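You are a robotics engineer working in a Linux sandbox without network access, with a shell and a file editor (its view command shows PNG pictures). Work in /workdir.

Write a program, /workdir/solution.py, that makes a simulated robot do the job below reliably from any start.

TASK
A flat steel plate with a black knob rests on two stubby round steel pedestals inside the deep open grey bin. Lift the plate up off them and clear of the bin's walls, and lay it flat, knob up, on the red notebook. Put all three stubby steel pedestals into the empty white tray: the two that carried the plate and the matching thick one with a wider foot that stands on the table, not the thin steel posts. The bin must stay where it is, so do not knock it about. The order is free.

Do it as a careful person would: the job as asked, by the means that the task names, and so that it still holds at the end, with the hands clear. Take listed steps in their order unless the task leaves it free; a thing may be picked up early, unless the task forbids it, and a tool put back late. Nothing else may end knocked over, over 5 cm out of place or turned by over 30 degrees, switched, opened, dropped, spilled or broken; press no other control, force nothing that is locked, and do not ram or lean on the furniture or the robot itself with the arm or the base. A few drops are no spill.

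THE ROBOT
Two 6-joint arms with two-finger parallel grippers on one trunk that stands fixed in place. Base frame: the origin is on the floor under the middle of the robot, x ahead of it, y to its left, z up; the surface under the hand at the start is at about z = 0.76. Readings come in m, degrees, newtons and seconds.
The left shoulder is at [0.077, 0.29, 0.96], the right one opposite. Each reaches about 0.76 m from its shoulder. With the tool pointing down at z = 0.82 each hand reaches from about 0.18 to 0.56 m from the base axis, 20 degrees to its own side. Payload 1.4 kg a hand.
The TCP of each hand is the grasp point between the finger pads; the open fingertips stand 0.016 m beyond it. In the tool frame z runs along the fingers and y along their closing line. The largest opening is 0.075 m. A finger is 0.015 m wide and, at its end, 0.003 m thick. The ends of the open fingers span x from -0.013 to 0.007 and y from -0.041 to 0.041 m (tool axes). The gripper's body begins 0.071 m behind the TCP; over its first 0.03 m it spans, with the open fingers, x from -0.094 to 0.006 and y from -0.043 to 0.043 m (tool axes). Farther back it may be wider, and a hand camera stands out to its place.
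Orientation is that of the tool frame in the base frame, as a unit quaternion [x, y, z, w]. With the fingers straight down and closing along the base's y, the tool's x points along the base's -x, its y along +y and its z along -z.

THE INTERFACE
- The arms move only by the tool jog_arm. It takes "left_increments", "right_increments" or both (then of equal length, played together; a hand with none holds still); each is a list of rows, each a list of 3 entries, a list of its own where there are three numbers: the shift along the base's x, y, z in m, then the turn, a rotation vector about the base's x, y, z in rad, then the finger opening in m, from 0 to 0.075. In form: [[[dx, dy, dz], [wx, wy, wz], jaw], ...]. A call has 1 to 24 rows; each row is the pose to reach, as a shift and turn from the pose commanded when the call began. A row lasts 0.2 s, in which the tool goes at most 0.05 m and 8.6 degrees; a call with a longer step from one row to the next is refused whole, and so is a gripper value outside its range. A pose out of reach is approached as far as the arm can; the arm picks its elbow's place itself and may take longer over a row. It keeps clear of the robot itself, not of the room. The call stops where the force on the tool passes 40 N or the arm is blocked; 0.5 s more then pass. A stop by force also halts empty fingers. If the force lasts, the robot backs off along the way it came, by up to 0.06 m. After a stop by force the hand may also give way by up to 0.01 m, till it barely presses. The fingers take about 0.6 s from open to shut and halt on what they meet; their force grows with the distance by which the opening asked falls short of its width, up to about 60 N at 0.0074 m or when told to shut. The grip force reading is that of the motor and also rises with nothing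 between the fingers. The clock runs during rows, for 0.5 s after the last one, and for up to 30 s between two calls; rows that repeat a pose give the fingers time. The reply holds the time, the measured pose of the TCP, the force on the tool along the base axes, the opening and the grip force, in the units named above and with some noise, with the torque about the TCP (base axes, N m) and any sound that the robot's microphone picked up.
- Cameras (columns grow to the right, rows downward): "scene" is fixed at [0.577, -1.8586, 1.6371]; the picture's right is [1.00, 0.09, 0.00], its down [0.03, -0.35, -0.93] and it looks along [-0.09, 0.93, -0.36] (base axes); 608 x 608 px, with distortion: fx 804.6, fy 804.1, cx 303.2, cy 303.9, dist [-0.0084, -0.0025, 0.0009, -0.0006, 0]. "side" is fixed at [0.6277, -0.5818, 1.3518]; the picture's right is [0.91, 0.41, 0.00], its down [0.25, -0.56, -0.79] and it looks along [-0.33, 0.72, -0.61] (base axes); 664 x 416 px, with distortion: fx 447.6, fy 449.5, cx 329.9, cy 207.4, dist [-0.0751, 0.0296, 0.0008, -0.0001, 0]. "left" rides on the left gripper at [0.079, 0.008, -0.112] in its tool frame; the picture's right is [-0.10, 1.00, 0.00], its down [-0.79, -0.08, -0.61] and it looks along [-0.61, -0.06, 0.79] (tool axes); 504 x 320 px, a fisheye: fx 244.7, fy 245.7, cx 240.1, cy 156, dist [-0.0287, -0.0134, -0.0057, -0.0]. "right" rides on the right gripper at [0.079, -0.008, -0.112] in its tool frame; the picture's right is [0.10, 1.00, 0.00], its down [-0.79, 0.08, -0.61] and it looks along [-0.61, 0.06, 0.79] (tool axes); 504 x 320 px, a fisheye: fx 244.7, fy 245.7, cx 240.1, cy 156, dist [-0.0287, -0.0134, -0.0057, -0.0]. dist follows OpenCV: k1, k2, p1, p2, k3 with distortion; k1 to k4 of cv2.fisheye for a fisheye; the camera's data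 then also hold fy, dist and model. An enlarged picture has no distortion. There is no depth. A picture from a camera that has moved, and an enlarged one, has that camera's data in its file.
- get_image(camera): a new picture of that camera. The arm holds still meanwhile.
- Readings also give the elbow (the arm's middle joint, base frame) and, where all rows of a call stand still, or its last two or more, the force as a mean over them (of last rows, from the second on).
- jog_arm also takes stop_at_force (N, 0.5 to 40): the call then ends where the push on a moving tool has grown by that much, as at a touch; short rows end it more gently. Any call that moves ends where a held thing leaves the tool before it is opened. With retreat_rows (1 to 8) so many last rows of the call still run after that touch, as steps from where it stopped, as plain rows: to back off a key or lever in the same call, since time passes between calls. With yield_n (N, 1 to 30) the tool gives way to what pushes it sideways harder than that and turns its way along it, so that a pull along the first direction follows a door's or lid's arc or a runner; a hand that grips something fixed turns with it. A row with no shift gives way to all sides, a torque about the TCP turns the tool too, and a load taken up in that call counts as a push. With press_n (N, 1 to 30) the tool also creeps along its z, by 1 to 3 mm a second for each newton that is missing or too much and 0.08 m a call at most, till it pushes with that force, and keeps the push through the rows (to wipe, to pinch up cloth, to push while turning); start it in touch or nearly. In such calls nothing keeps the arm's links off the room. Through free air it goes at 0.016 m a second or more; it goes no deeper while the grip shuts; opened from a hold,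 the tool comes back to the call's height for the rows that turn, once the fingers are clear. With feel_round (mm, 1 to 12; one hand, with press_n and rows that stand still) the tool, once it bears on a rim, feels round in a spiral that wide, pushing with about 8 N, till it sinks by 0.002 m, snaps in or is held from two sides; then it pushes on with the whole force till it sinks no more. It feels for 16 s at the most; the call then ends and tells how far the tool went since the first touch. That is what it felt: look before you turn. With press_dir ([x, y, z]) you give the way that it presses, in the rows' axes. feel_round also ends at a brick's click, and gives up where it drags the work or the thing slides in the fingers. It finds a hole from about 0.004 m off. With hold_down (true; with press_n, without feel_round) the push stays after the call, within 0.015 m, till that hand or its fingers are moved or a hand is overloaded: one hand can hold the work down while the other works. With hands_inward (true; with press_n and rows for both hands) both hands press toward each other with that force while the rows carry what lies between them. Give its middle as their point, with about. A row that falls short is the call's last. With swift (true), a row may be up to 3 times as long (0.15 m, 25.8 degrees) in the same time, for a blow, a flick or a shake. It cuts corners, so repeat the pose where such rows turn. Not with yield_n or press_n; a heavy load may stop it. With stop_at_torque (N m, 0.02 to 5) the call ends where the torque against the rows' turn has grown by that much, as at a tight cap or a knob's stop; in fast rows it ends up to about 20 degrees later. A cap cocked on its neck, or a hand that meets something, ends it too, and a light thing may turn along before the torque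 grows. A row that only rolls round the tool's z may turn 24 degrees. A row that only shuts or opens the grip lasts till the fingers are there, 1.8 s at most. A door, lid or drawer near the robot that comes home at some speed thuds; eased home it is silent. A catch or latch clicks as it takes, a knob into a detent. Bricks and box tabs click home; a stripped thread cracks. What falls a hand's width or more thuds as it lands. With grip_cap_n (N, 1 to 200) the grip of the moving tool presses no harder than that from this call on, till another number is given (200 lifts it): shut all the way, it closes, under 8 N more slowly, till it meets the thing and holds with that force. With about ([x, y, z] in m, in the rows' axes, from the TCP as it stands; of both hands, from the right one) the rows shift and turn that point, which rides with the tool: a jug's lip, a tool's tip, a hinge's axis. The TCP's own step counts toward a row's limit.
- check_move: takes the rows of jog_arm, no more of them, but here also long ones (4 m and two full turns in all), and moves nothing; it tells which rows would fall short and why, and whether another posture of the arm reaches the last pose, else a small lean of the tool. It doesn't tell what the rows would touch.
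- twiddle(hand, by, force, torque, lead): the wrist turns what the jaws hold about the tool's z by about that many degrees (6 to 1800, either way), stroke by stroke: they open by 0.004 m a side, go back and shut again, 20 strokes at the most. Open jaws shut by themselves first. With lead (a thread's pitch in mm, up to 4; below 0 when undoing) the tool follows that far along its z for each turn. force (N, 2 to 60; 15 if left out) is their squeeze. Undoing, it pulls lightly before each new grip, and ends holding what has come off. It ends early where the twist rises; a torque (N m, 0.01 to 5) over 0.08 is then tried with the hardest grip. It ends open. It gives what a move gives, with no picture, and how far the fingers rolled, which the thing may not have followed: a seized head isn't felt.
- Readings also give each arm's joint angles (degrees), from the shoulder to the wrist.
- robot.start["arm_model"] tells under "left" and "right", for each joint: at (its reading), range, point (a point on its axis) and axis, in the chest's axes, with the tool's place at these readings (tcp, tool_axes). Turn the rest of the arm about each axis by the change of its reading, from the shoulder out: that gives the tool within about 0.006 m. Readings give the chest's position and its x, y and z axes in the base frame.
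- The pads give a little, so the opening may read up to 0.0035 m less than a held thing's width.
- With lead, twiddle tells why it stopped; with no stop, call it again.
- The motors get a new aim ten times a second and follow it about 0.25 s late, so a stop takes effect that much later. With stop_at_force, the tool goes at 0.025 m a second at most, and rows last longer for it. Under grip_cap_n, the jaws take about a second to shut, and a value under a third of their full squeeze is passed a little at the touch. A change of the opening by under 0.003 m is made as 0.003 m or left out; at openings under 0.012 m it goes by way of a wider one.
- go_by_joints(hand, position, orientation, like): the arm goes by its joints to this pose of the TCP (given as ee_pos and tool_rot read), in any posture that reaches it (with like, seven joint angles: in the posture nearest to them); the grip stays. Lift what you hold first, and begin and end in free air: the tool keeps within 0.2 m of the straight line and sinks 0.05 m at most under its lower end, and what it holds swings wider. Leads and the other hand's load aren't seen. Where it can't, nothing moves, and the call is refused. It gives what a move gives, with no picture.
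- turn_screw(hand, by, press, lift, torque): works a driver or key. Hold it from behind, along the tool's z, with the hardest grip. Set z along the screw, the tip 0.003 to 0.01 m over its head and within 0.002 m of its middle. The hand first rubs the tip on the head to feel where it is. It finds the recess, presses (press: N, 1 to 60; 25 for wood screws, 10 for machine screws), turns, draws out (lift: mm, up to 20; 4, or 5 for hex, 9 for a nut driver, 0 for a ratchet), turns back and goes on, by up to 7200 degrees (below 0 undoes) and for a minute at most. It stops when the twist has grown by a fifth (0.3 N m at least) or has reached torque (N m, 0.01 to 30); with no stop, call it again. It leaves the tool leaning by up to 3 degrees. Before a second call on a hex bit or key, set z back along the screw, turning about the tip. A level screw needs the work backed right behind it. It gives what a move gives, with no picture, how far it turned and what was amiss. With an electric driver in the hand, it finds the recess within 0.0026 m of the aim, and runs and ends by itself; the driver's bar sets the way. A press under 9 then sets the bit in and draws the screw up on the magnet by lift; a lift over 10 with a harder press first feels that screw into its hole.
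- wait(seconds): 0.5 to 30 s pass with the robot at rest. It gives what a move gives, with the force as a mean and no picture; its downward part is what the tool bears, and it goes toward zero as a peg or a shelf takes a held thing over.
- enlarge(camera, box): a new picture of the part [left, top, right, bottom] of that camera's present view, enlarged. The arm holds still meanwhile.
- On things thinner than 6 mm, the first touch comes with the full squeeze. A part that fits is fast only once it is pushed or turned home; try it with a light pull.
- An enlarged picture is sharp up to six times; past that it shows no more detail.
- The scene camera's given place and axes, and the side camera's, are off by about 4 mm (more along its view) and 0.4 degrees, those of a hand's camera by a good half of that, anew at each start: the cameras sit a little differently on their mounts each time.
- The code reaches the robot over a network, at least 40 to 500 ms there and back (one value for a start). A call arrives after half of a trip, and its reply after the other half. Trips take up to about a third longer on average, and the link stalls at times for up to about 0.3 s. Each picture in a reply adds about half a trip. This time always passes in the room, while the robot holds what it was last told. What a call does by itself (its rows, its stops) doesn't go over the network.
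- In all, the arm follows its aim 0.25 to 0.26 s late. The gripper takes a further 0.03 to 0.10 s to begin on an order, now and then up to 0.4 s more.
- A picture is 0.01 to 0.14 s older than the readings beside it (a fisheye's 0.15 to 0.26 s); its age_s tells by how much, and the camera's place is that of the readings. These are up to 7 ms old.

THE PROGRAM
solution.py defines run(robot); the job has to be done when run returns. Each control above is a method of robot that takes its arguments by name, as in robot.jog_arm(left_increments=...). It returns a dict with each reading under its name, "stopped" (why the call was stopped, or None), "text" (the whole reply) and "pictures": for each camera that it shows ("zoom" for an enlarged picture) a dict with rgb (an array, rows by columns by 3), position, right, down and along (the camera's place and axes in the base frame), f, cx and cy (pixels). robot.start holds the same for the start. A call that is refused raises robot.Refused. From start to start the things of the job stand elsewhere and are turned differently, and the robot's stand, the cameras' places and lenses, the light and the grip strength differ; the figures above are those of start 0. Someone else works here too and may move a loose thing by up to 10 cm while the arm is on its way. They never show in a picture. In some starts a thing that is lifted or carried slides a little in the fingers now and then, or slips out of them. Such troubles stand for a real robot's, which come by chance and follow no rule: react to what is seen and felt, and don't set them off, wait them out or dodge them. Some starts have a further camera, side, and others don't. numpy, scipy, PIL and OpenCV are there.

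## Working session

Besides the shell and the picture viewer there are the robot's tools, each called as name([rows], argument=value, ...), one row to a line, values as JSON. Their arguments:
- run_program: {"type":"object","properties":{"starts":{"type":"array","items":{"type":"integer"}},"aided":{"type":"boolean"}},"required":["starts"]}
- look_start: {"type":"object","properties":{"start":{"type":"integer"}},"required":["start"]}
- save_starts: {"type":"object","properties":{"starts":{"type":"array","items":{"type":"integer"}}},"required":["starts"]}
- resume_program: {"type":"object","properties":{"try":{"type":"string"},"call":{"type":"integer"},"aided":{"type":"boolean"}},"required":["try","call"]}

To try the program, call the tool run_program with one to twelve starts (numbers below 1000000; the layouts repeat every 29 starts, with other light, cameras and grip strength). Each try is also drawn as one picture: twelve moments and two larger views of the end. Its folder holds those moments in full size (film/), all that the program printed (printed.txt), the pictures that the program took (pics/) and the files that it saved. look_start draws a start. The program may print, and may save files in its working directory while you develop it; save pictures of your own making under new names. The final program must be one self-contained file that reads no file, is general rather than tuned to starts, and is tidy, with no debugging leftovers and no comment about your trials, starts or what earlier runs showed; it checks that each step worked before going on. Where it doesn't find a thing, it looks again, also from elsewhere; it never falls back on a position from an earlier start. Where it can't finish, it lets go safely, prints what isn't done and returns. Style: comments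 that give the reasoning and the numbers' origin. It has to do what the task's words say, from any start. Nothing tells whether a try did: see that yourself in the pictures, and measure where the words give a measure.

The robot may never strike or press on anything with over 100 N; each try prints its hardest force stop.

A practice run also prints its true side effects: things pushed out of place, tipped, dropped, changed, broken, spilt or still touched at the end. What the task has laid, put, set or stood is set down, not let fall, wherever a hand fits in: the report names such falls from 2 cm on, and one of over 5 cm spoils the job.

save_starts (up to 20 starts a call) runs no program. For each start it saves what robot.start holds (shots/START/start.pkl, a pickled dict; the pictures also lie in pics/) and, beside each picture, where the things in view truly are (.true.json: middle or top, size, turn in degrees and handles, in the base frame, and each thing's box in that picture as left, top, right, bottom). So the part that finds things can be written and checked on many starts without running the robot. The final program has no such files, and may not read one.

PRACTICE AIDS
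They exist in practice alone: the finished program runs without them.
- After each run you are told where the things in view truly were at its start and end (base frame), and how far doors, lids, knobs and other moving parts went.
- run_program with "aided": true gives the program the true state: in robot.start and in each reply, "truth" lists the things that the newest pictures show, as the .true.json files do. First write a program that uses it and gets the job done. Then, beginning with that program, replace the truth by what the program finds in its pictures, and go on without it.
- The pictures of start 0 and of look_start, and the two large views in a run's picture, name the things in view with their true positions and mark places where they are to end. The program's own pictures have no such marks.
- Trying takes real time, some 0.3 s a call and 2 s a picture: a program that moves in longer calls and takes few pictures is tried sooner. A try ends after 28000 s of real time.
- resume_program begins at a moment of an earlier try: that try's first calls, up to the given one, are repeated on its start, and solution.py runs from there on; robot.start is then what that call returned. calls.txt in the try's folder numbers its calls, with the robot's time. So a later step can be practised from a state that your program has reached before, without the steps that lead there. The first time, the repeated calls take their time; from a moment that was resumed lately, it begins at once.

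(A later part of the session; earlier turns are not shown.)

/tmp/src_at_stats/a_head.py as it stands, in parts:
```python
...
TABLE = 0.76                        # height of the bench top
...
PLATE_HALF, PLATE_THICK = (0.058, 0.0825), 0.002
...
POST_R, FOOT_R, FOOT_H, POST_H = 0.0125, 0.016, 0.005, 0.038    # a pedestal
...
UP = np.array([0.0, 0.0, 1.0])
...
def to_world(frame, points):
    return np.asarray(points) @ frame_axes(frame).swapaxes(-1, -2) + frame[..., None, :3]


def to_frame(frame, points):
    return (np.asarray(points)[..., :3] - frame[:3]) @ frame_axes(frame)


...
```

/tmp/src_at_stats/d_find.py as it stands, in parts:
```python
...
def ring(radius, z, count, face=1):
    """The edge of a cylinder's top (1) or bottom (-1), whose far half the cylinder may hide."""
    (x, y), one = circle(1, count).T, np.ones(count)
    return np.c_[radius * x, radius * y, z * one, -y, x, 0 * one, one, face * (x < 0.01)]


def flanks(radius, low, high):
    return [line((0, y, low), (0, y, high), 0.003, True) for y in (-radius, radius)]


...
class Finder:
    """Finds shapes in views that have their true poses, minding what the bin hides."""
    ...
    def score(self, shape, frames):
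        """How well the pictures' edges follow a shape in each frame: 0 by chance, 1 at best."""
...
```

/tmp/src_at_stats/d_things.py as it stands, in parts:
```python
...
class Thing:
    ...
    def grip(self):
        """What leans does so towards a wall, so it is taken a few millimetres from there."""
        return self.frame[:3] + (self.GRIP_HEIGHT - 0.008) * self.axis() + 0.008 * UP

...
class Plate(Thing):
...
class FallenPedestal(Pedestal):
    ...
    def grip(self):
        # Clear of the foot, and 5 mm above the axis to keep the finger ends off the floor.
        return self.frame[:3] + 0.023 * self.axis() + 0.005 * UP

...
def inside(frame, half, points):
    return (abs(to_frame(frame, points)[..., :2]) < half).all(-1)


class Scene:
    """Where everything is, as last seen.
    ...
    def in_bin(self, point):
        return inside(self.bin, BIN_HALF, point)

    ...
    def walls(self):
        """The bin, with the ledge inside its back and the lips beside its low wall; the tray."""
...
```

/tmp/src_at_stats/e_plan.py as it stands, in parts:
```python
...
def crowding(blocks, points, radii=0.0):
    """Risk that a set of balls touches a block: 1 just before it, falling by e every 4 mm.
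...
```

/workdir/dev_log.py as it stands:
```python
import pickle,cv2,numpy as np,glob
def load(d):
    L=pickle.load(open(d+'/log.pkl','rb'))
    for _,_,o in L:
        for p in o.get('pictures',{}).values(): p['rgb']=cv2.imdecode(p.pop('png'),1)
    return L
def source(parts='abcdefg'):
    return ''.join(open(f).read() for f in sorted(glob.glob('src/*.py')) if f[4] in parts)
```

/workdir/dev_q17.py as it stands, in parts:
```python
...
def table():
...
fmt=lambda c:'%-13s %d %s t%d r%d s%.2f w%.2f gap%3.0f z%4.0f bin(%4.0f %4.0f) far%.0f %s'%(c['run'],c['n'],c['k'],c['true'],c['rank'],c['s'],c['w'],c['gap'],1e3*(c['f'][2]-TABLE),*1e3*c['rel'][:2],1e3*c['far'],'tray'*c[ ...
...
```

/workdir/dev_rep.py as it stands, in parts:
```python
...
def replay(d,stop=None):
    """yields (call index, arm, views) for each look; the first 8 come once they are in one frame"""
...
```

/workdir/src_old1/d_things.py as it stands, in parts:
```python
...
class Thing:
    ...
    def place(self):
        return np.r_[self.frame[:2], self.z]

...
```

```bash
cd /workdir; ls /tmp/st | wc -l; cat /tmp/st.log; cat > dev_q18.py <<'E'
from dev_q17 import *
T=table();P=builtins.print
# things that were moved or slipped later are true too: seen strongly from many sides
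for c in T:
    if not c['true'] and c['k']=='P' and c['s']>.36 and c['w']>1.9: c['true']=True
books={}
for f in glob.glob('/tmp/st/*.pkl'):
    for r in pickle.load(open(f,'rb')): books[r['run'],r['n']]=r['book']
for c in T: c['b']=to_frame(books[c['run'],c['n']],to_world(c['f'],[.019*UP]))[0]
pickle.dump(T,open('/tmp/T.pkl','wb'))
D=float(sys.argv[1])
for c in T: c['s2']=c['pv'][:,0].sum()/(c['w']+D)
g=lambda c:fmt(c)+' S%.2f book(%.0f %.0f)'%(c['s2'],*1e3*c['b'][:2])
for k,n,m in (('P',8,6),('F',34,14)):
    P(k,'false');[P(' ',g(c)) for c in sorted([c for c in T if not c['true'] and c['k']==k],key=lambda c:-c['s2'])[:n]]
    P(k,'true');[P(' ',g(c)) for c in sorted([c for c in T if c['true'] and c['k']==k],key=lambda c:c['s2'])[:m]]
E
python3 dev_q18.py 0.8
```

```text
33
P false
  025_start124  13 P t0 r3 s0.50 w1.61 gap357 z   0 bin( -61  613) far202  S0.37 book(130 67)
  025_start124  16 P t0 r3 s0.48 w1.63 gap356 z   0 bin( -61  613) far202  S0.35 book(129 67)
  025_start124  11 P t0 r3 s0.48 w1.56 gap356 z   0 bin( -61  616) far202  S0.35 book(129 68)
  025_start124  18 P t0 r3 s0.47 w1.61 gap354 z   0 bin( -61  613) far201  S0.34 book(130 66)
  026_start138  3 P t0 r3 s0.41 w0.55 gap  9 z  -4 bin(  85   72) far47  S0.21 book(-334 61)
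  024_start117  2 P t0 r5 s0.23 w2.92 gap 11 z   5 bin( -87  -79) far219  S0.19 book(-475 72)
  025_start130  1 P t0 r2 s0.25 w1.78 gap  9 z   5 bin( -57  104) far194  S0.19 book(-288 192)
  024_start113  4 P t0 r4 s0.22 w2.69 gap  9 z   7 bin( -59  104) far212  S0.18 book(-33 -321)
P true
  025_start124  8 P t1 r3 s0.36 w1.13 gap 18 z   3 bin(  66  197) far76 tray S0.24 book(-298 -10)
  025_start124  7 P t1 r2 s0.39 w0.93 gap 32 z   4 bin( -29  204) far172 tray S0.24 book(-281 85)
  025_start124  7 P t1 r3 s0.39 w1.06 gap 18 z   4 bin(  65  198) far78 tray S0.25 book(-297 -7)
  025_start123  11 P t1 r3 s0.32 w6.00 gap 50 z   5 bin(  12  203) far119 tray S0.29 book(-165 174)
  026_start134  6 P t1 r3 s0.33 w5.89 gap 28 z   5 bin(  55  201) far76 tray S0.30 book(-182 164)
  026_start140  7 P t1 r3 s0.33 w5.89 gap 25 z   5 bin(  48  198) far83 tray S0.30 book(-168 -70)
F false
  025_start130  6 F t0 r3 s0.37 w4.91 gap 20 z  18 bin(  51   62) far86  S0.33 book(-358 109)
  026_start139  3 F t0 r4 s0.39 w3.14 gap230 z  17 bin(-103  480) far234  S0.32 book(-95 29)
  025_start133  3 F t0 r4 s0.38 w2.84 gap223 z  19 bin(-108  473) far236  S0.31 book(-100 45)
  026_start139  3 F t0 r5 s0.36 w3.15 gap178 z  18 bin(-101  427) far232  S0.30 book(-96 -24)
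  024_start110  3 F t0 r4 s0.35 w2.92 gap241 z  20 bin(-106  492) far234  S0.29 book(-94 41)
  025_start130  7 F t0 r3 s0.32 w3.85 gap 26 z  19 bin(  45   52) far91  S0.28 book(-362 121)
  024_start113  5 F t0 r4 s0.33 w3.03 gap195 z  17 bin(-149  432) far301  S0.28 book(-112 15)
  024_start110  3 F t0 r5 s0.32 w3.22 gap177 z  18 bin(-102  427) far231  S0.27 book(-94 -24)
  024_start116  3 F t0 r4 s0.34 w2.26 gap211 z  15 bin(-112  457) far242  S0.27 book(96 -58)
  024_start111  5 F t0 r3 s0.35 w1.84 gap 90 z  17 bin(-106  338) far237  S0.26 book(-60 126)
  025_start133  3 F t0 r5 s0.32 w2.61 gap128 z  18 bin(-114  369) far242  S0.26 book(-104 -60)
  025_start133  3 F t0 r6 s0.31 w2.50 gap103 z  17 bin(-114  340) far242  S0.25 book(-103 -88)
  024_start117  2 F t0 r3 s0.33 w1.80 gap 93 z  17 bin(-103  333) far233  S0.25 book(-63 127)
  026_start137  2 F t0 r4 s0.31 w2.42 gap219 z  14 bin(-115  450) far257  S0.25 book(48 86)
  024_start121  2 F t0 r4 s0.32 w1.90 gap 22 z  17 bin( -61  -65) far201  S0.25 book(-130 450)
  026_start134  2 F t0 r4 s0.35 w1.33 gap240 z  17 bin(-167  464) far300  S0.24 book(144 11)
  024_start116  3 F t0 r5 s0.34 w1.51 gap215 z  16 bin(-157  443) far287  S0.24 book(139 -39)
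  024_start114  1 F t0 r2 s0.36 w1.15 gap 31 z  21 bin( 132  -22) far24  S0.24 book(103 -444)
  025_start131  1 F t0 r2 s0.30 w2.43 gap 11 z  19 bin( -70  101) far202  S0.24 book(-329 -26)
  026_start138  7 F t0 r4 s0.32 w1.54 gap 11 z  14 bin( -72   84) far203  S0.23 book(-267 181)
  025_start133  4 F t0 r4 s0.28 w2.69 gap  9 z  14 bin( -36   22) far168  S0.23 book(-19 -405)
  025_start125  1 F t0 r2 s0.29 w2.32 gap 12 z  20 bin( -71  100) far194  S0.23 book(-375 -13)
  024_start111  7 F t0 r4 s0.28 w2.94 gap109 z  18 bin(-116  358) far247  S0.23 book(-44 139)
  024_start111  8 F t0 r6 s0.27 w3.69 gap 89 z  19 bin(-115  333) far245  S0.23 book(-69 133)
  025_start133  6 F t0 r4 s0.28 w2.78 gap  9 z  15 bin( -36   24) far168  S0.23 book(-18 -403)
  025_start133  3 F t0 r7 s0.28 w2.84 gap165 z  20 bin(-113  410) far241  S0.23 book(-104 -18)
  026_start140  3 F t0 r4 s0.29 w2.20 gap 97 z  18 bin(-106  346) far237  S0.23 book(-51 128)
  024_start113  3 F t0 r2 s0.29 w2.06 gap 10 z  16 bin( -73   86) far225  S0.23 book(-29 -339)
  024_start116  3 F t0 r6 s0.27 w3.37 gap168 z  19 bin(-117  409) far248  S0.23 book(95 -11)
  024_start111  1 F t0 r2 s0.27 w3.48 gap 93 z  18 bin(-107  340) far236  S0.23 book(-56 126)
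  024_start111  8 F t0 r5 s0.27 w2.89 gap123 z  18 bin(-115  375) far245  S0.22 book(-28 140)
  024_start117  2 F t0 r2 s0.34 w1.01 gap117 z  17 bin(-103  360) far233  S0.22 book(-36 128)
  026_start143  1 F t0 r3 s0.29 w1.95 gap 62 z  18 bin( 136   85) far19  S0.22 book(146 -363)
  026_start135  2 F t0 r4 s0.29 w1.77 gap 20 z  17 bin( -25  -77) far156  S0.22 book(-464 -289)
F true
  025_start124  7 F t1 r4 s0.33 w1.36 gap 12 z  18 bin( -25  179) far168 tray S0.23 book(-304 103)
  024_start111  9 F t1 r3 s0.27 w6.76 gap 20 z  16 bin( -27  215) far159 tray S0.25 book(-146 4)
  024_start111  8 F t1 r4 s0.28 w6.43 gap 12 z  21 bin( -31  242) far161 tray S0.26 book(-141 33)
  024_start111  6 F t1 r3 s0.28 w7.03 gap 20 z  18 bin( -27  216) far157 tray S0.26 book(-145 4)
  025_start130  8 F t1 r3 s0.32 w3.50 gap 29 z  19 bin(  43   46) far94  S0.27 book(-366 127)
  025_start130  9 F t1 r3 s0.31 w5.79 gap 22 z  21 bin(  41  229) far96 tray S0.28 book(-226 26)
  024_start111  5 F t1 r4 s0.34 w3.19 gap 18 z  20 bin( -65  -61) far195  S0.28 book(-437 -28)
  024_start111  7 F t1 r3 s0.31 w6.23 gap 21 z  20 bin( -24  214) far154 tray S0.28 book(-146 2)
  024_start111  9 F t1 r2 s0.32 w6.07 gap 23 z  20 bin(  27  211) far105 tray S0.29 book(-155 -65)
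  024_start111  8 F t1 r3 s0.32 w6.40 gap 21 z  20 bin( -24  215) far154 tray S0.30 book(-146 0)
  025_start122  7 F t1 r3 s0.33 w5.75 gap 20 z  21 bin(  37  188) far93 tray S0.30 book(-194 -69)
  025_start122  5 F t1 r3 s0.38 w2.15 gap 21 z  19 bin( -25   -8) far156  S0.30 book(-373 55)
  025_start123  9 F t1 r3 s0.33 w6.18 gap 28 z  21 bin(  -7  198) far139 tray S0.30 book(-135 198)
  025_start122  4 F t1 r3 s0.39 w2.08 gap 20 z  17 bin( -25   -6) far157  S0.30 book(-372 56)
```

```bash
cd /workdir; cat > dev_q19.py <<'E'
"""more features for the candidates of dev_q16: the parts' scores, and holes seen through them"""
from dev_rep import *
import dev_rep
print=dev_rep.print=lambda *a:None
name=sys.argv[1];rows={r['call']:r for r in pickle.load(open(f'/tmp/st/{name}.pkl','rb'))};G=[];out={}
parts=[ring(POST_R - 0.0005, POST_H, 28), ring(FOOT_R - 0.0003, 0.0005, 32, -1),*flanks(POST_R - 0.0005, FOOT_H + 0.003, POST_H - 0.002),ring(FOOT_R-.0003,FOOT_H,32,1)]
for i,a,vs in replay('runs/'+name):
    if vs[0].jaw<.07: G=[];continue
    G.append(vs)
    if len(G)<8: continue
    V=[v for g in G for v in g if len(g[0].holes)];G=[]
    if i not in rows: continue
    r=rows[i];F=Finder(V,r['bin']);F.DOUBT=.8
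    for s,k,f,pv in r['C']:
        core=to_world(f,np.outer(np.linspace(.008,.030,6),UP));gaps=[]
        for v in V:
            if not len(v.holes): continue
            d=np.c_[v.holes,np.full(len(v.holes),TABLE-v.place[2])];d/=np.linalg.norm(d,axis=1,keepdims=True)
            gaps+=list(np.linalg.norm(np.cross((core-v.place)[:,None],d),axis=-1).min(0))
        out[r['n'],k,tuple(f.round(5))]=([F.score(p,f[None])[0] for p in parts],np.sort(gaps)[:8])
pickle.dump(out,open(f'/tmp/ft/{name}.pkl','wb'))
E
mkdir -p /tmp/ft; ls /tmp/st | wc -l
```

```text
35
```

```bash
cd /workdir; ls /tmp/st | wc -l; cat /tmp/st.log; ps aux | grep dev_q16 | grep python3 | grep -v "sh -c" | cut -c60-200
```

```text
41
```

```bash
cd /workdir; export OMP_NUM_THREADS=1 OPENBLAS_NUM_THREADS=1; while pgrep -f dev_q16.py >/dev/null; do sleep 5; done; cat /tmp/all.txt | sed 's,runs/,,' | sort -r | xargs -P 2 -I{} python3 dev_q19.py {} > /tmp/ft.log 2>&1; echo finished
```

```text
Still running in the background as job /tmp/bash_jobs.1000/006e4b26f770 (pid 11922).
```

```bash
cd /workdir; cat /tmp/ft.log | tail -3; cat > dev_q20.py <<'E'
from dev_q17 import *
T=table();P=builtins.print
FT={os.path.basename(f)[:-4]:pickle.load(open(f,'rb')) for f in glob.glob('/tmp/ft/*.pkl')}
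for c in T:
    if not c['true'] and c['k']=='P' and c['s']>.36 and c['w']>1.5: c['true']=True
    if c['run']=='025_start130' and c['k']=='F' and c['s']>.31 and abs(c['rel'][0]-.048)<.01: c['true']=True
    c['parts'],c['gaps']=FT[c['run']][c['n'],c['k'],tuple(c['f'].round(5))]
    c['s2']=c['pv'][:,0].sum()/(c['w']+.8)
pickle.dump(T,open('/tmp/T.pkl','wb'))
E
python3 dev_q20.py; cat > dev_q21.py <<'E'
import pickle,numpy as np,sys
T=pickle.load(open('/tmp/T.pkl','rb'))
g=lambda c:'%-12s %2d %s r%d s%.2f S%.2f w%.1f gap%3.0f z%2.0f bin(%4.0f %4.0f) parts %s holes %d %d'%(c['run'].replace('_start','/'),c['n'],c['k'],c['rank'],c['s'],c['s2'],c['w'],c['gap'],1e3*(c['f'][2]-.76),*1e3*c['rel'][:2],' '.join('%2.0f'%(100*p) for p in c['parts']),(c['gaps']<.006).sum(),(c['gaps']<.009).sum())
if __name__=='__main__':
  for k,n,m in (('P',6,5),('F',26,30)):
    print(k,'false');[print(' ',g(c)) for c in sorted([c for c in T if not c['true'] and c['k']==k],key=lambda c:-c['s2'])[:n]]
    print(k,'true');[print(' ',g(c)) for c in sorted([c for c in T if c['true'] and c['k']==k and c['run']!='025_start124'],key=lambda c:c['s2'])[:m]]
  print('true with holes',np.bincount([(c['gaps']<.009).sum() for c in T if c['true']]),np.bincount([(c['gaps']<.006).sum() for c in T if c['true']]))
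E
python3 dev_q21.py
```

```text
P false
  021/21       16 P r3 s0.31 S0.24 w2.0 gap 11 z 3 bin( -59  102) parts 15 31 46 -2 21 holes 0 0
  021/21       17 P r3 s0.28 S0.22 w2.1 gap 11 z 3 bin( -57  102) parts 16 30 46  2 22 holes 0 0
  026/138       3 P r3 s0.41 S0.21 w0.5 gap  9 z-4 bin(  85   72) parts 16 19 43  0 13 holes 0 0
  021/21       13 P r3 s0.26 S0.20 w2.2 gap 10 z 1 bin( -58  103) parts 14 27 44  3 19 holes 0 0
  019/19       21 P r4 s0.25 S0.19 w2.1 gap  9 z 4 bin( -61   79) parts 12 22 45 10 15 holes 0 0
  024/117       2 P r5 s0.23 S0.19 w2.9 gap 11 z 5 bin( -87  -79) parts 13  9 34 38  4 holes 0 3
P true
  021/21       14 P r2 s0.35 S0.26 w1.8 gap 18 z 4 bin( -52   95) parts 27 31 30 18 18 holes 0 0
  021/21       15 P r3 s0.37 S0.27 w1.5 gap 18 z 4 bin( -52   94) parts 27 31 28 21 19 holes 0 0
  021/21       11 P r3 s0.39 S0.28 w1.5 gap 18 z 6 bin( -52   93) parts 24 28 34 32 18 holes 0 0
  025/123      11 P r3 s0.32 S0.29 w6.0 gap 50 z 5 bin(  12  203) parts 39 10 29 32 15 holes 0 0
  021/21       12 P r3 s0.40 S0.29 w1.6 gap 18 z 4 bin( -52   95) parts 29 32 34 24 18 holes 0 0
F false
  026/139       3 F r4 s0.39 S0.32 w3.1 gap230 z17 bin(-103  480) parts  9 56 13  8 12 holes 1 5
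  025/133       3 F r4 s0.38 S0.31 w2.8 gap223 z19 bin(-108  473) parts  5 53  6  7  8 holes 1 5
  020/19        3 F r3 s0.45 S0.30 w1.2 gap258 z21 bin(-149  496) parts -0 53  1 -6  8 holes 0 0
  026/139       3 F r5 s0.36 S0.30 w3.2 gap178 z18 bin(-101  427) parts  2 56  6  9  9 holes 1 3
  024/110       3 F r4 s0.35 S0.29 w2.9 gap241 z20 bin(-106  492) parts  9 49  6  7  8 holes 1 2
  024/113       5 F r4 s0.33 S0.28 w3.0 gap195 z17 bin(-149  432) parts  0 57 -5 -4 26 holes 0 0
  023/109       2 F r4 s0.36 S0.27 w1.8 gap 21 z16 bin( -62  -69) parts  6 55 -6 36  0 holes 0 0
  024/110       3 F r5 s0.32 S0.27 w3.2 gap177 z18 bin(-102  427) parts -3 52  5  9 10 holes 0 2
  024/116       3 F r4 s0.34 S0.27 w2.3 gap211 z15 bin(-112  457) parts 48 31  2  1 -7 holes 3 4
  019/19        8 F r4 s0.34 S0.26 w2.1 gap 10 z14 bin( -73   88) parts -6 38 39  2  8 holes 0 0
  024/111       5 F r3 s0.35 S0.26 w1.8 gap 90 z17 bin(-106  338) parts  5 44  2  1 14 holes 0 1
  025/133       3 F r5 s0.32 S0.26 w2.6 gap128 z18 bin(-114  369) parts 53 19  3 -3 -4 holes 6 6
  019/19       16 F r4 s0.35 S0.25 w1.6 gap 10 z16 bin( -73   82) parts  1 41 39 -2  8 holes 0 0
  025/133       3 F r6 s0.31 S0.25 w2.5 gap103 z17 bin(-114  340) parts 49 18 10  3 -1 holes 2 4
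  019/19        9 F r4 s0.33 S0.25 w1.8 gap 11 z15 bin( -72   84) parts  1 39 37 -3  6 holes 0 0
  024/117       2 F r3 s0.33 S0.25 w1.8 gap 93 z17 bin(-103  333) parts  2 39  3 -1  9 holes 2 4
  026/137       2 F r4 s0.31 S0.25 w2.4 gap219 z14 bin(-115  450) parts 18 43 -1  9  2 holes 0 0
  024/121       2 F r4 s0.32 S0.25 w1.9 gap 22 z17 bin( -61  -65) parts  8 56 -9 21  4 holes 0 0
  019/19       12 F r4 s0.33 S0.25 w1.7 gap 11 z15 bin( -72   86) parts -5 38 42  2  8 holes 0 0
  019/19       17 F r4 s0.30 S0.24 w2.7 gap 10 z15 bin( -73   86) parts -5 32 38  1  5 holes 0 0
  026/134       2 F r4 s0.35 S0.24 w1.3 gap240 z17 bin(-167  464) parts  3 47  2  2 -1 holes 0 0
  024/116       3 F r5 s0.34 S0.24 w1.5 gap215 z16 bin(-157  443) parts 12 45  1  3  0 holes 0 0
  019/19        3 F r5 s0.36 S0.24 w1.2 gap315 z13 bin(-148  556) parts -2 52 -2 -7  8 holes 0 0
  024/114       1 F r2 s0.36 S0.24 w1.2 gap 31 z21 bin( 132  -22) parts 47 16  2  2  2 holes 1 1
  019/19       13 F r4 s0.29 S0.24 w2.6 gap 10 z17 bin( -73   28) parts 13 33  2 -2  3 holes 0 0
  025/131       1 F r2 s0.30 S0.24 w2.4 gap 11 z19 bin( -70  101) parts -19 41 43 47  3 holes 0 0
F true
  021/7        18 F r3 s0.27 S0.23 w3.4 gap 28 z16 bin(  32   65) parts 13 13 49 41 -5 holes 0 0
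  024/111       9 F r3 s0.27 S0.25 w6.8 gap 20 z16 bin( -27  215) parts 14 12 34 66 -13 holes 2 2
  021/7        19 F r3 s0.29 S0.25 w4.0 gap 29 z18 bin(  30   65) parts 13 15 51 49 -7 holes 0 0
  024/111       8 F r4 s0.28 S0.26 w6.4 gap 12 z21 bin( -31  242) parts 43 25 -19 27 18 holes 0 0
  019/7        16 F r3 s0.29 S0.26 w5.7 gap 15 z19 bin(  81  204) parts 10 39 37 35 10 holes 0 0
  024/111       6 F r3 s0.28 S0.26 w7.0 gap 20 z18 bin( -27  216) parts 16 16 37 57 -14 holes 0 0
  025/130       8 F r3 s0.32 S0.27 w3.5 gap 29 z19 bin(  43   46) parts 15 18 44 52  8 holes 0 0
  021/7         9 F r3 s0.31 S0.27 w3.9 gap 24 z20 bin(  37   68) parts 15 28 36 38  3 holes 0 0
  019/19       10 F r3 s0.30 S0.27 w5.8 gap 41 z20 bin(  24  -28) parts 15 20 41 52 -4 holes 0 0
  020/7        26 F r3 s0.30 S0.27 w5.7 gap 22 z21 bin(  35  193) parts 33 21 32 34  9 holes 0 0
  021/7        11 F r3 s0.31 S0.27 w4.8 gap 27 z17 bin(  33   66) parts 14 18 61 42 -10 holes 0 0
  021/7         8 F r2 s0.34 S0.28 w2.7 gap 20 z21 bin( -27  -91) parts 16 25 39 39  7 holes 0 0
  025/130       9 F r3 s0.31 S0.28 w5.8 gap 22 z21 bin(  41  229) parts 30 19 40 39  7 holes 0 0
  025/130       7 F r3 s0.32 S0.28 w3.9 gap 26 z19 bin(  45   52) parts 13 20 45 51 -9 holes 0 0
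  020/7        21 F r3 s0.31 S0.28 w6.2 gap 35 z19 bin(  15   42) parts 12 24 44 44  2 holes 0 0
  021/7        12 F r3 s0.32 S0.28 w5.2 gap 28 z18 bin(  32   66) parts 14 17 63 43 -14 holes 0 0
  024/111       5 F r4 s0.34 S0.28 w3.2 gap 18 z20 bin( -65  -61) parts 18 32 50 14 -17 holes 0 0
  021/7         6 F r3 s0.32 S0.28 w5.4 gap 68 z15 bin(   1    2) parts 28 12 45 42 -20 holes 0 0
  024/111       7 F r3 s0.31 S0.28 w6.2 gap 21 z20 bin( -24  214) parts 16 20 41 56 -4 holes 0 0
  021/7        20 F r3 s0.32 S0.29 w5.0 gap 23 z20 bin( -51  190) parts 12 20 43 58 -8 holes 0 0
  021/13        8 F r3 s0.33 S0.29 w4.6 gap 42 z20 bin(  26  -82) parts 24 20 40 42  4 holes 0 0
  024/111       9 F r2 s0.32 S0.29 w6.1 gap 23 z20 bin(  27  211) parts 23 27 34 37 -0 holes 1 1
  021/7        16 F r3 s0.32 S0.29 w5.4 gap 29 z20 bin(  30   65) parts 13 19 65 46 -9 holes 0 0
  021/21       14 F r3 s0.32 S0.29 w6.3 gap 36 z20 bin(  30  -20) parts 19 21 48 47 -2 holes 0 0
  021/7        13 F r3 s0.33 S0.29 w5.3 gap 29 z19 bin(  31   65) parts 16 14 66 48 -11 holes 0 0
  021/7        10 F r3 s0.33 S0.29 w5.1 gap 27 z18 bin(  33   66) parts 16 19 64 41 -13 holes 0 0
  021/7         9 F r2 s0.38 S0.29 w2.1 gap 21 z17 bin( -27  -89) parts 16 22 46 48 -3 holes 0 0
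  021/7        17 F r3 s0.33 S0.29 w5.3 gap 29 z18 bin(  32   65) parts 14 18 65 50 -13 holes 0 0
  021/21       16 F r2 s0.33 S0.29 w6.1 gap 27 z21 bin(   5  194) parts 20 22 50 46  7 holes 0 0
  024/111       8 F r3 s0.32 S0.30 w6.4 gap 21 z20 bin( -24  215) parts  9 25 46 58 -0 holes 0 0
true with holes [941 183  17   1] [1064   75    3]
```

```bash
cd /workdir; cat > dev_q22.py <<'E'
from dev_q21 import *
for c in T:
    if c['run']=='024_start111' and c['n']==8 and c['rank']==4: c['true']=False
T=[c for c in T if c['run']!='025_start124']
p4=lambda c:np.sort(c['parts'][:4])
R={'S':lambda c:c['s2'],'mean4':lambda c:p4(c).mean(),'weak3':lambda c:p4(c)[:3].mean(),'weak2':lambda c:p4(c)[:2].mean(),'min':lambda c:p4(c)[0],
   'S+min':lambda c:(c['s2']+p4(c)[0])/2,'s+min':lambda c:(c['s']+p4(c)[0])/2,'mean+min':lambda c:(p4(c).mean()+p4(c)[0])/2}
for name,r in R.items():
    print('%-9s'%name,*[k+('T' if t else 'f')+' '+' '.join('%2.0f'%(100*v) for v in sorted([r(c) for c in T if c['k']==k and c['true']==t],reverse=not t)[:6])+' |' for k in 'PF' for t in (False,True)])
r=R[sys.argv[1]]
print('false');[print(' ',g(c),'%.2f'%r(c)) for c in sorted([c for c in T if not c['true']],key=lambda c:-r(c))[:12]]
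print('true');[print(' ',g(c),'%.2f'%r(c)) for c in sorted([c for c in T if c['true']],key=r)[:8]]
E
python3 dev_q22.py weak3
```

```text
S         Pf 24 22 21 20 19 19 | PT 26 27 28 29 29 30 | Ff 32 31 30 30 29 28 | FT 23 25 25 26 26 27 |
mean4     Pf 24 23 23 22 22 22 | PT 25 26 26 26 27 27 | Ff 29 28 27 26 25 24 | FT 29 29 30 30 30 30 |
weak3     Pf 19 17 17 16 15 15 | PT 18 20 21 22 22 22 | Ff 22 22 21 20 19 17 | FT 20 22 22 23 24 24 |
weak2     Pf 12 11 11 11 10 10 | PT 15 15 16 16 17 17 | Ff 14 14 13 11 11 11 | FT 13 13 14 15 15 15 |
min       Pf 11 10  9  9  9  8 | PT  2  2  2  3  4  4 | Ff  9  9  8  8  8  8 | FT  0  4  8  9 10 11 |
S+min     Pf 15 14 13 13 12 12 | PT 17 19 19 19 20 21 | Ff 20 18 18 16 15 14 | FT 15 17 18 18 19 19 |
s+min     Pf 20 18 18 17 17 16 | PT 19 21 21 21 22 23 | Ff 24 23 22 22 21 21 | FT 19 20 20 20 21 21 |
mean+min  Pf 16 16 15 14 14 14 | PT 16 16 18 19 19 19 | Ff 17 16 15 15 15 15 | FT 15 17 19 20 21 21 |
false
  025/125       1 F r2 s0.29 S0.23 w2.3 gap 12 z20 bin( -71  100) parts -16 36 44 49 -3 holes 0 0 0.22
  025/131       1 F r2 s0.30 S0.24 w2.4 gap 11 z19 bin( -70  101) parts -19 41 43 47  3 holes 0 0 0.22
  021/7        22 F r4 s0.22 S0.20 w5.9 gap 13 z15 bin(  24  240) parts 22  6 44 34  1 holes 0 0 0.21
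  023/102       1 F r3 s0.30 S0.23 w2.1 gap 11 z20 bin( -70  100) parts -8 30 37 39  2 holes 1 1 0.20
  026/136       1 F r2 s0.27 S0.21 w2.5 gap 12 z20 bin( -69  101) parts -14 32 40 47 -3 holes 0 0 0.19
  024/117       2 P r5 s0.23 S0.19 w2.9 gap 11 z 5 bin( -87  -79) parts 13  9 34 38  4 holes 0 3 0.19
  025/125       2 P r7 s0.22 S0.17 w1.9 gap 13 z 3 bin( -89  -20) parts  9  5 38 37  5 holes 3 3 0.17
  019/19       20 F r4 s0.25 S0.17 w1.1 gap296 z15 bin( -71  573) parts  7  4 40 43 -2 holes 0 0 0.17
  025/123       9 F r4 s0.23 S0.17 w1.7 gap 19 z17 bin( -27  -90) parts 15  6 41 29  4 holes 0 0 0.17
  025/125       5 P r5 s0.24 S0.16 w1.3 gap199 z 4 bin(-163  425) parts 10  9 32 31 -1 holes 0 0 0.17
  024/113       2 F r2 s0.23 S0.18 w2.3 gap 11 z19 bin( -70  100) parts -13 38 27 36  3 holes 0 0 0.17
  023/100       1 F r2 s0.28 S0.20 w1.6 gap 12 z21 bin( -71  100) parts -9 37 25 33  8 holes 0 0 0.16
true
  026/137       6 P r3 s0.33 S0.30 w5.6 gap 26 z 5 bin(  69  190) parts 45 24  8 22 22 holes 0 0 0.18
  024/111       9 F r3 s0.27 S0.25 w6.8 gap 20 z16 bin( -27  215) parts 14 12 34 66 -13 holes 2 2 0.20
  020/19       12 P r3 s0.33 S0.30 w5.5 gap 26 z 4 bin(  57  209) parts 43 15 18 29 18 holes 0 0 0.20
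  026/140       7 P r3 s0.33 S0.30 w5.9 gap 25 z 5 bin(  48  198) parts 41 22 16 25 21 holes 0 0 0.21
  024/111       5 F r4 s0.34 S0.28 w3.2 gap 18 z20 bin( -65  -61) parts 18 32 50 14 -17 holes 0 0 0.22
  026/134       6 P r3 s0.33 S0.30 w5.9 gap 28 z 5 bin(  55  201) parts 41 18 15 31 21 holes 1 1 0.22
  020/19        9 P r3 s0.39 S0.33 w3.8 gap 26 z 4 bin(  57  209) parts 45 35 13 18 33 holes 0 0 0.22
  020/19       11 P r3 s0.39 S0.33 w3.7 gap 26 z 4 bin(  57  209) parts 45 36 14 17 34 holes 0 0 0.22
```

```bash
cd /workdir; cat > dev_q22.py <<'E'
from dev_q21 import *
for c in T:
    if c['run']=='024_start111' and c['n']==8 and c['rank']==4: c['true']=False
    if c['rank']>3 and c['tray']: c['true']=False
T=[c for c in T if c['run']!='025_start124']
p3=lambda c:np.array([*c['parts'][:2],np.mean(c['parts'][2:4])])
p4=lambda c:np.array(c['parts'][:4])
R={'S':lambda c:c['s2'],'mean3':lambda c:p3(c).mean(),'min3':lambda c:p3(c).min(),
   'S+min':lambda c:(c['s2']+p3(c).min())/2,'geo3':lambda c:np.cbrt(p3(c).clip(0).prod()),'geo4':lambda c:p4(c).clip(0).prod()**.25,'mean+min':lambda c:(p3(c).mean()+p3(c).min())/2,
   'sqrt4':lambda c:np.sqrt(p4(c).clip(0)).mean()**2}
for name,r in R.items():
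    print('%-9s'%name,*[k+('T' if t else 'f')+' '+' '.join('%2.0f'%(100*v) for v in sorted([r(c) for c in T if c['k']==k and c['true']==t],reverse=not t)[:6])+' |' for k in 'PF' for t in (False,True)])
r=R[sys.argv[1]]
print('false');[print(' ',g(c),'%.2f'%r(c)) for c in sorted([c for c in T if not c['true']],key=lambda c:-r(c))[:10]]
print('true');[print(' ',g(c),'%.2f'%r(c)) for c in sorted([c for c in T if c['true']],key=r)[:8]]
print(sum(c['true'] for c in T if c['k']=='P'),sum(c['true'] for c in T if c['k']=='F'),np.percentile([r(c) for c in T if c['true'] and c['k']=='P'],[1,5,25,50]))
E
python3 dev_q22.py geo3
```

```text
S         Pf 31 24 22 21 20 19 | PT 26 27 28 29 29 30 | Ff 32 31 30 30 29 28 | FT 23 25 25 26 26 27 |
mean3     Pf 29 23 22 22 21 20 | PT 26 27 27 27 27 28 | Ff 27 25 25 24 24 24 | FT 24 25 25 26 26 26 |
min3      Pf 21 16 16 15 14 13 | PT  2  2  2  3  4  4 | Ff 19 18 17 17 16 15 | FT  0  4  8  9 10 11 |
S+min     Pf 26 19 19 18 17 16 | PT 17 19 19 20 21 21 | Ff 21 20 19 19 18 18 | FT 15 17 18 18 19 19 |
geo3      Pf 28 22 21 21 19 18 | PT 15 16 17 19 21 22 | Ff 22 21 21 19 19 19 | FT  8 17 20 20 21 23 |
geo4      Pf 26 20 19 18 17 17 | PT 18 20 21 21 24 24 | Ff 21 19 19 19 18 17 | FT 12 21 24 25 25 26 |
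mean+min  Pf 25 20 18 18 17 16 | PT 15 17 17 18 19 19 | Ff 20 19 18 18 18 18 | FT 13 15 18 18 19 19 |
sqrt4     Pf 27 22 20 20 20 20 | PT 23 25 25 25 25 26 | Ff 25 24 24 22 22 21 | FT 24 26 26 27 28 28 |
false
  026/134       5 P r4 s0.35 S0.31 w5.7 gap 28 z 4 bin(  57  200) parts 43 21 16 33 20 holes 0 0 0.28
  021/21       17 P r3 s0.28 S0.22 w2.1 gap 11 z 3 bin( -57  102) parts 16 30 46  2 22 holes 0 0 0.22
  023/102       7 F r7 s0.22 S0.19 w5.4 gap 12 z16 bin(  69  188) parts 28 14 62 -11  3 holes 0 0 0.22
  021/21       16 P r3 s0.31 S0.24 w2.0 gap 11 z 3 bin( -59  102) parts 15 31 46 -2 21 holes 0 0 0.21
  024/117       6 F r6 s0.24 S0.21 w5.3 gap 16 z14 bin(  59  250) parts 20 18 55 -2  1 holes 0 0 0.21
  025/126       3 F r4 s0.27 S0.21 w2.3 gap 13 z14 bin( -69   88) parts 15 25 45  5 12 holes 0 0 0.21
  021/21       13 P r3 s0.26 S0.20 w2.2 gap 10 z 1 bin( -58  103) parts 14 27 44  3 19 holes 0 0 0.21
  019/19       21 P r4 s0.25 S0.19 w2.1 gap  9 z 4 bin( -61   79) parts 12 22 45 10 15 holes 0 0 0.19
  026/138       7 F r6 s0.21 S0.19 w5.3 gap 11 z14 bin(  70  188) parts 33 11 47 -6  5 holes 0 0 0.19
  019/7        16 F r4 s0.22 S0.20 w5.8 gap 11 z15 bin(  71  212) parts 17 21 -12 52  3 holes 0 2 0.19
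true
  025/122       5 F r3 s0.38 S0.30 w2.2 gap 21 z19 bin( -25   -8) parts  0 29 42 50  1 holes 0 0 0.08
  019/19       19 P r2 s0.36 S0.32 w5.8 gap 49 z 4 bin(  14  199) parts 46  2 34 38 13 holes 0 0 0.15
  025/123       9 P r1 s0.41 S0.37 w5.8 gap 50 z 4 bin(  12  203) parts 52  2 44 46 14 holes 0 0 0.16
  019/19       17 P r2 s0.41 S0.37 w5.9 gap 49 z 4 bin(  14  199) parts 53  2 44 41  9 holes 0 1 0.17
  025/122       4 F r3 s0.39 S0.30 w2.1 gap 20 z17 bin( -25   -6) parts  4 32 40 45 -2 holes 0 1 0.17
  019/19       20 P r2 s0.44 S0.40 w6.0 gap 49 z 5 bin(  12  199) parts 57  3 47 43 15 holes 0 1 0.19
  021/7        18 F r3 s0.27 S0.23 w3.4 gap 28 z16 bin(  32   65) parts 13 13 49 41 -5 holes 0 0 0.20
  024/111       9 F r3 s0.27 S0.25 w6.8 gap 20 z16 bin( -27  215) parts 14 12 34 66 -13 holes 2 2 0.20
967 120 [0.25613288 0.29841359 0.34337392 0.37622993]
```

```bash
cd /workdir; cat > dev_q22.py <<'E'
from dev_q21 import *
for c in T:
    if c['rank']>3 and c['tray'] and c['k']=='F': c['true']=False
T=[c for c in T if (c['run']!='025_start124' or c['true']) and (c['k']=='F' or c['gap']>12) and (c['n']>1 or c['k']=='P')]
p4=lambda c,D:np.array(c['parts'][:4])*(c['w']+.8)/(c['w']+D)
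R={}
for D in (.15,.4,.8):
    R['mean%g'%D]=lambda c,D=D:p4(c,D).mean()
    R['sqrt%g'%D]=lambda c,D=D:np.sqrt(p4(c,D).clip(0)).mean()**2
    R['cap%g'%D]=lambda c,D=D:p4(c,D).clip(None,.35).mean()
for name,r in R.items():
    print('%-9s'%name,*[k+('T' if t else 'f')+' '+' '.join('%2.0f'%(100*v) for v in sorted([r(c) for c in T if c['k']==k and c['true']==t],reverse=not t)[:6])+' |' for k in 'PF' for t in (False,True)])
r=R[sys.argv[1]]
print('false');[print(' ',g(c),'%.2f'%r(c)) for c in sorted([c for c in T if not c['true']],key=lambda c:-r(c))[:10]]
print('true');[print(' ',g(c),'%.2f'%r(c)) for c in sorted([c for c in T if c['true']],key=r)[:8]]
print(sum(c['true'] for c in T if c['k']=='P'),sum(c['true'] for c in T if c['k']=='F'),np.percentile([r(c) for c in T if c['true'] and c['k']=='P'],[1,5,25,50]))
E
python3 dev_q22.py cap0.4
```

```text
mean0.15  Pf 38 38 36 36 36 35 | PT 28 29 29 29 30 30 | Ff 35 33 31 31 30 30 | FT 33 33 34 34 34 34 |
sqrt0.15  Pf 34 32 31 31 31 30 | PT 25 26 28 28 28 28 | Ff 29 29 29 28 27 27 | FT 31 31 31 32 32 32 |
cap0.15   Pf 25 25 25 25 25 24 | PT 24 26 26 26 26 27 | Ff 29 26 26 25 25 25 | FT 25 25 25 26 26 26 |
mean0.4   Pf 27 27 27 27 26 26 | PT 26 26 28 28 28 28 | Ff 30 28 28 27 27 26 | FT 32 32 32 32 32 32 |
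sqrt0.4   Pf 24 24 23 23 23 22 | PT 22 24 26 27 27 27 | Ff 26 24 24 22 22 22 | FT 28 29 29 30 31 31 |
cap0.4    Pf 23 23 22 22 22 22 | PT 23 25 25 25 26 26 | Ff 25 24 22 22 22 21 | FT 24 25 25 26 26 26 |
mean0.8   Pf 22 22 22 21 21 21 | PT 21 22 25 25 26 26 | Ff 27 23 23 23 23 23 | FT 29 29 30 30 30 30 |
sqrt0.8   Pf 20 19 19 18 18 18 | PT 17 21 23 24 25 25 | Ff 24 21 20 20 20 19 | FT 24 26 26 27 28 28 |
cap0.8    Pf 21 20 20 20 20 19 | PT 21 22 22 24 24 25 | Ff 24 21 21 21 20 20 | FT 24 24 24 25 25 25 |
false
  021/7        22 F r4 s0.22 S0.20 w5.9 gap 13 z15 bin(  24  240) parts 22  6 44 34  1 holes 0 0 0.25
  025/123       9 F r4 s0.23 S0.17 w1.7 gap 19 z17 bin( -27  -90) parts 15  6 41 29  4 holes 0 0 0.24
  024/110       7 P r4 s0.27 S0.16 w0.8 gap138 z 1 bin(-214 -114) parts  9  8 28 37  7 holes 0 0 0.23
  025/125       5 P r5 s0.24 S0.16 w1.3 gap199 z 4 bin(-163  425) parts 10  9 32 31 -1 holes 0 0 0.23
  019/4         6 P r4 s0.26 S0.14 w0.6 gap111 z 9 bin(-181 -151) parts 11  3 32 25  1 holes 0 0 0.22
  021/13       10 P r4 s0.28 S0.13 w0.5 gap165 z 5 bin(-196 -230) parts  6  7 28 31  5 holes 0 0 0.22
  019/7         9 P r4 s0.24 S0.13 w0.6 gap105 z-4 bin(-164 -174) parts 12  2 30 25  3 holes 0 0 0.22
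  019/19       10 P r6 s0.28 S0.14 w0.5 gap128 z-1 bin(-199 -150) parts 12  3 34 22  2 holes 0 0 0.22
  025/125       2 P r7 s0.22 S0.17 w1.9 gap 13 z 3 bin( -89  -20) parts  9  5 38 37  5 holes 3 3 0.22
  019/19       15 P r5 s0.25 S0.13 w0.5 gap152 z 4 bin(-198 -208) parts  9  5 31 23  6 holes 0 0 0.22
true
  026/137       6 P r3 s0.33 S0.30 w5.6 gap 26 z 5 bin(  69  190) parts 45 24  8 22 22 holes 0 0 0.23
  024/111       9 F r3 s0.27 S0.25 w6.8 gap 20 z16 bin( -27  215) parts 14 12 34 66 -13 holes 2 2 0.24
  025/124       8 P r3 s0.36 S0.24 w1.1 gap 18 z 3 bin(  66  197) parts 31 21 29  1  6 holes 0 0 0.25
  021/7        18 F r3 s0.27 S0.23 w3.4 gap 28 z16 bin(  32   65) parts 13 13 49 41 -5 holes 0 0 0.25
  021/7        19 F r3 s0.29 S0.25 w4.0 gap 29 z18 bin(  30   65) parts 13 15 51 49 -7 holes 0 0 0.25
  020/19       12 P r3 s0.33 S0.30 w5.5 gap 26 z 4 bin(  57  209) parts 43 15 18 29 18 holes 0 0 0.25
  026/140       7 P r3 s0.33 S0.30 w5.9 gap 25 z 5 bin(  48  198) parts 41 22 16 25 21 holes 0 0 0.25
  021/7        13 F r3 s0.33 S0.29 w5.3 gap 29 z19 bin(  31   65) parts 16 14 66 48 -11 holes 0 0 0.26
1020 120 [0.26783633 0.29422117 0.33296519 0.34615725]
```

```bash
cd /workdir; cat > dev_q23.py <<'E'
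"""the whole selection, old and new, against the labels"""
from dev_rep import *
P=builtins.print
T=pickle.load(open('/tmp/T.pkl','rb'));stats={'old':0,'new':0};N=0;skipped=0;worst=[]
for f in sorted(glob.glob('/tmp/st/*.pkl')):
    name=os.path.basename(f)[:-4];FT=pickle.load(open(f'/tmp/ft/{name}.pkl','rb'))
    for r in pickle.load(open(f,'rb')):
        if name=='025_start124' and r['n']>6: continue
        S=Scene();S.bin,S.tray,S.book,S.plate=r['bin'],r['tray'],r['book'],Plate(r['plate']);walls=S.walls()
        true=[c for c in T if c['run']==name and c['n']==r['n'] and c['true'] and not (c['rank']>3 and c['tray'] and c['k']=='F')]
        expected=1 if S.in_bin(S.plate.frame) else 3
        N+=1
        for mode in ('old','new'):
            fits=[(s if mode=='old' else np.mean(FT[r['n'],k,tuple(fr.round(5))][0][:4]),(Pedestal if k=='P' else FallenPedestal)(fr)) for s,k,fr,pv in r['C']]
            least,sure=(.27,.35) if mode=='old' else map(float,sys.argv[1:3])
            def best(fits):
                found=[]
                for s,t in sorted(fits,key=lambda x:-x[0]):
                    g,core=t.grip(),to_world(t.frame,np.outer([POST_R,POST_H-POST_R],UP))
                    if s>least and not inside(S.plate.frame,PLATE_HALF,g) and crowding(walls,core,.0085)<=2 and not any(np.linalg.norm(g-o.grip())<.026 for _,o in found): found.append((s,t))
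                return found[:3]
            got=best([x for x in fits if type(x[1]) is Pedestal])
            if sum(s>sure for s,_ in got)<expected: got=best(fits)
            else: skipped+=mode=='new'
            ok=lambda t,c:(type(t) is Pedestal)==(c['k']=='P') and np.linalg.norm(t.frame[:3]-c['f'][:3])<.008
            wrong=[(round(float(s),2),type(t).__name__[0],(1e3*to_frame(S.bin,t.frame)).round()) for s,t in got if not any(ok(t,c) for c in true)]
            missed=[(c['k'],round(float(np.mean(c['parts'][:4])),2),(1e3*c['rel']).round()) for c in true if not any(ok(t,c) for _,t in got)]
            if wrong or missed: stats[mode]+=1;P(mode,name,r['n'],'exp',expected,'wrong',*wrong,'missed',*missed)
P(N,stats,skipped)
E
python3 dev_q23.py 0.2 0.25 | sed 's/array//g' | cut -c1-190
```

```text
new 021_start21 3 exp 1 wrong (0.22, 'P', ([-54., -43.,   3.])) missed
new 021_start21 13 exp 3 wrong (0.22, 'P', ([-58., 103.,   1.])) missed
old 021_start21 16 exp 3 wrong (0.31, 'P', ([-59., 102.,   3.])) missed
new 021_start21 16 exp 3 wrong (0.22, 'P', ([-59., 102.,   3.])) missed
old 021_start21 17 exp 3 wrong (0.28, 'P', ([-57., 102.,   3.])) missed
new 021_start21 17 exp 3 wrong (0.23, 'P', ([-57., 102.,   3.])) missed
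old 021_start7 18 exp 3 wrong missed ('F', 0.29, ([32., 65., 16.]))
old 024_start111 5 exp 3 wrong (0.35, 'F', ([-106.,  338.,   17.])) missed ('F', 0.29, ([-65., -61.,  20.]))
new 024_start117 2 exp 1 wrong (0.24, 'P', ([-87., -79.,   5.])) missed
old 026_start134 5 exp 3 wrong (0.37, 'F', ([130., -40.,  17.])) missed ('P', 0.28, ([ 57., 200.,   4.]))
old 026_start138 3 exp 3 wrong (0.41, 'P', ([85., 72., -4.])) missed ('P', 0.33, ([ -1., -49.,   5.]))
405 {'old': 6, 'new': 5} 308
```

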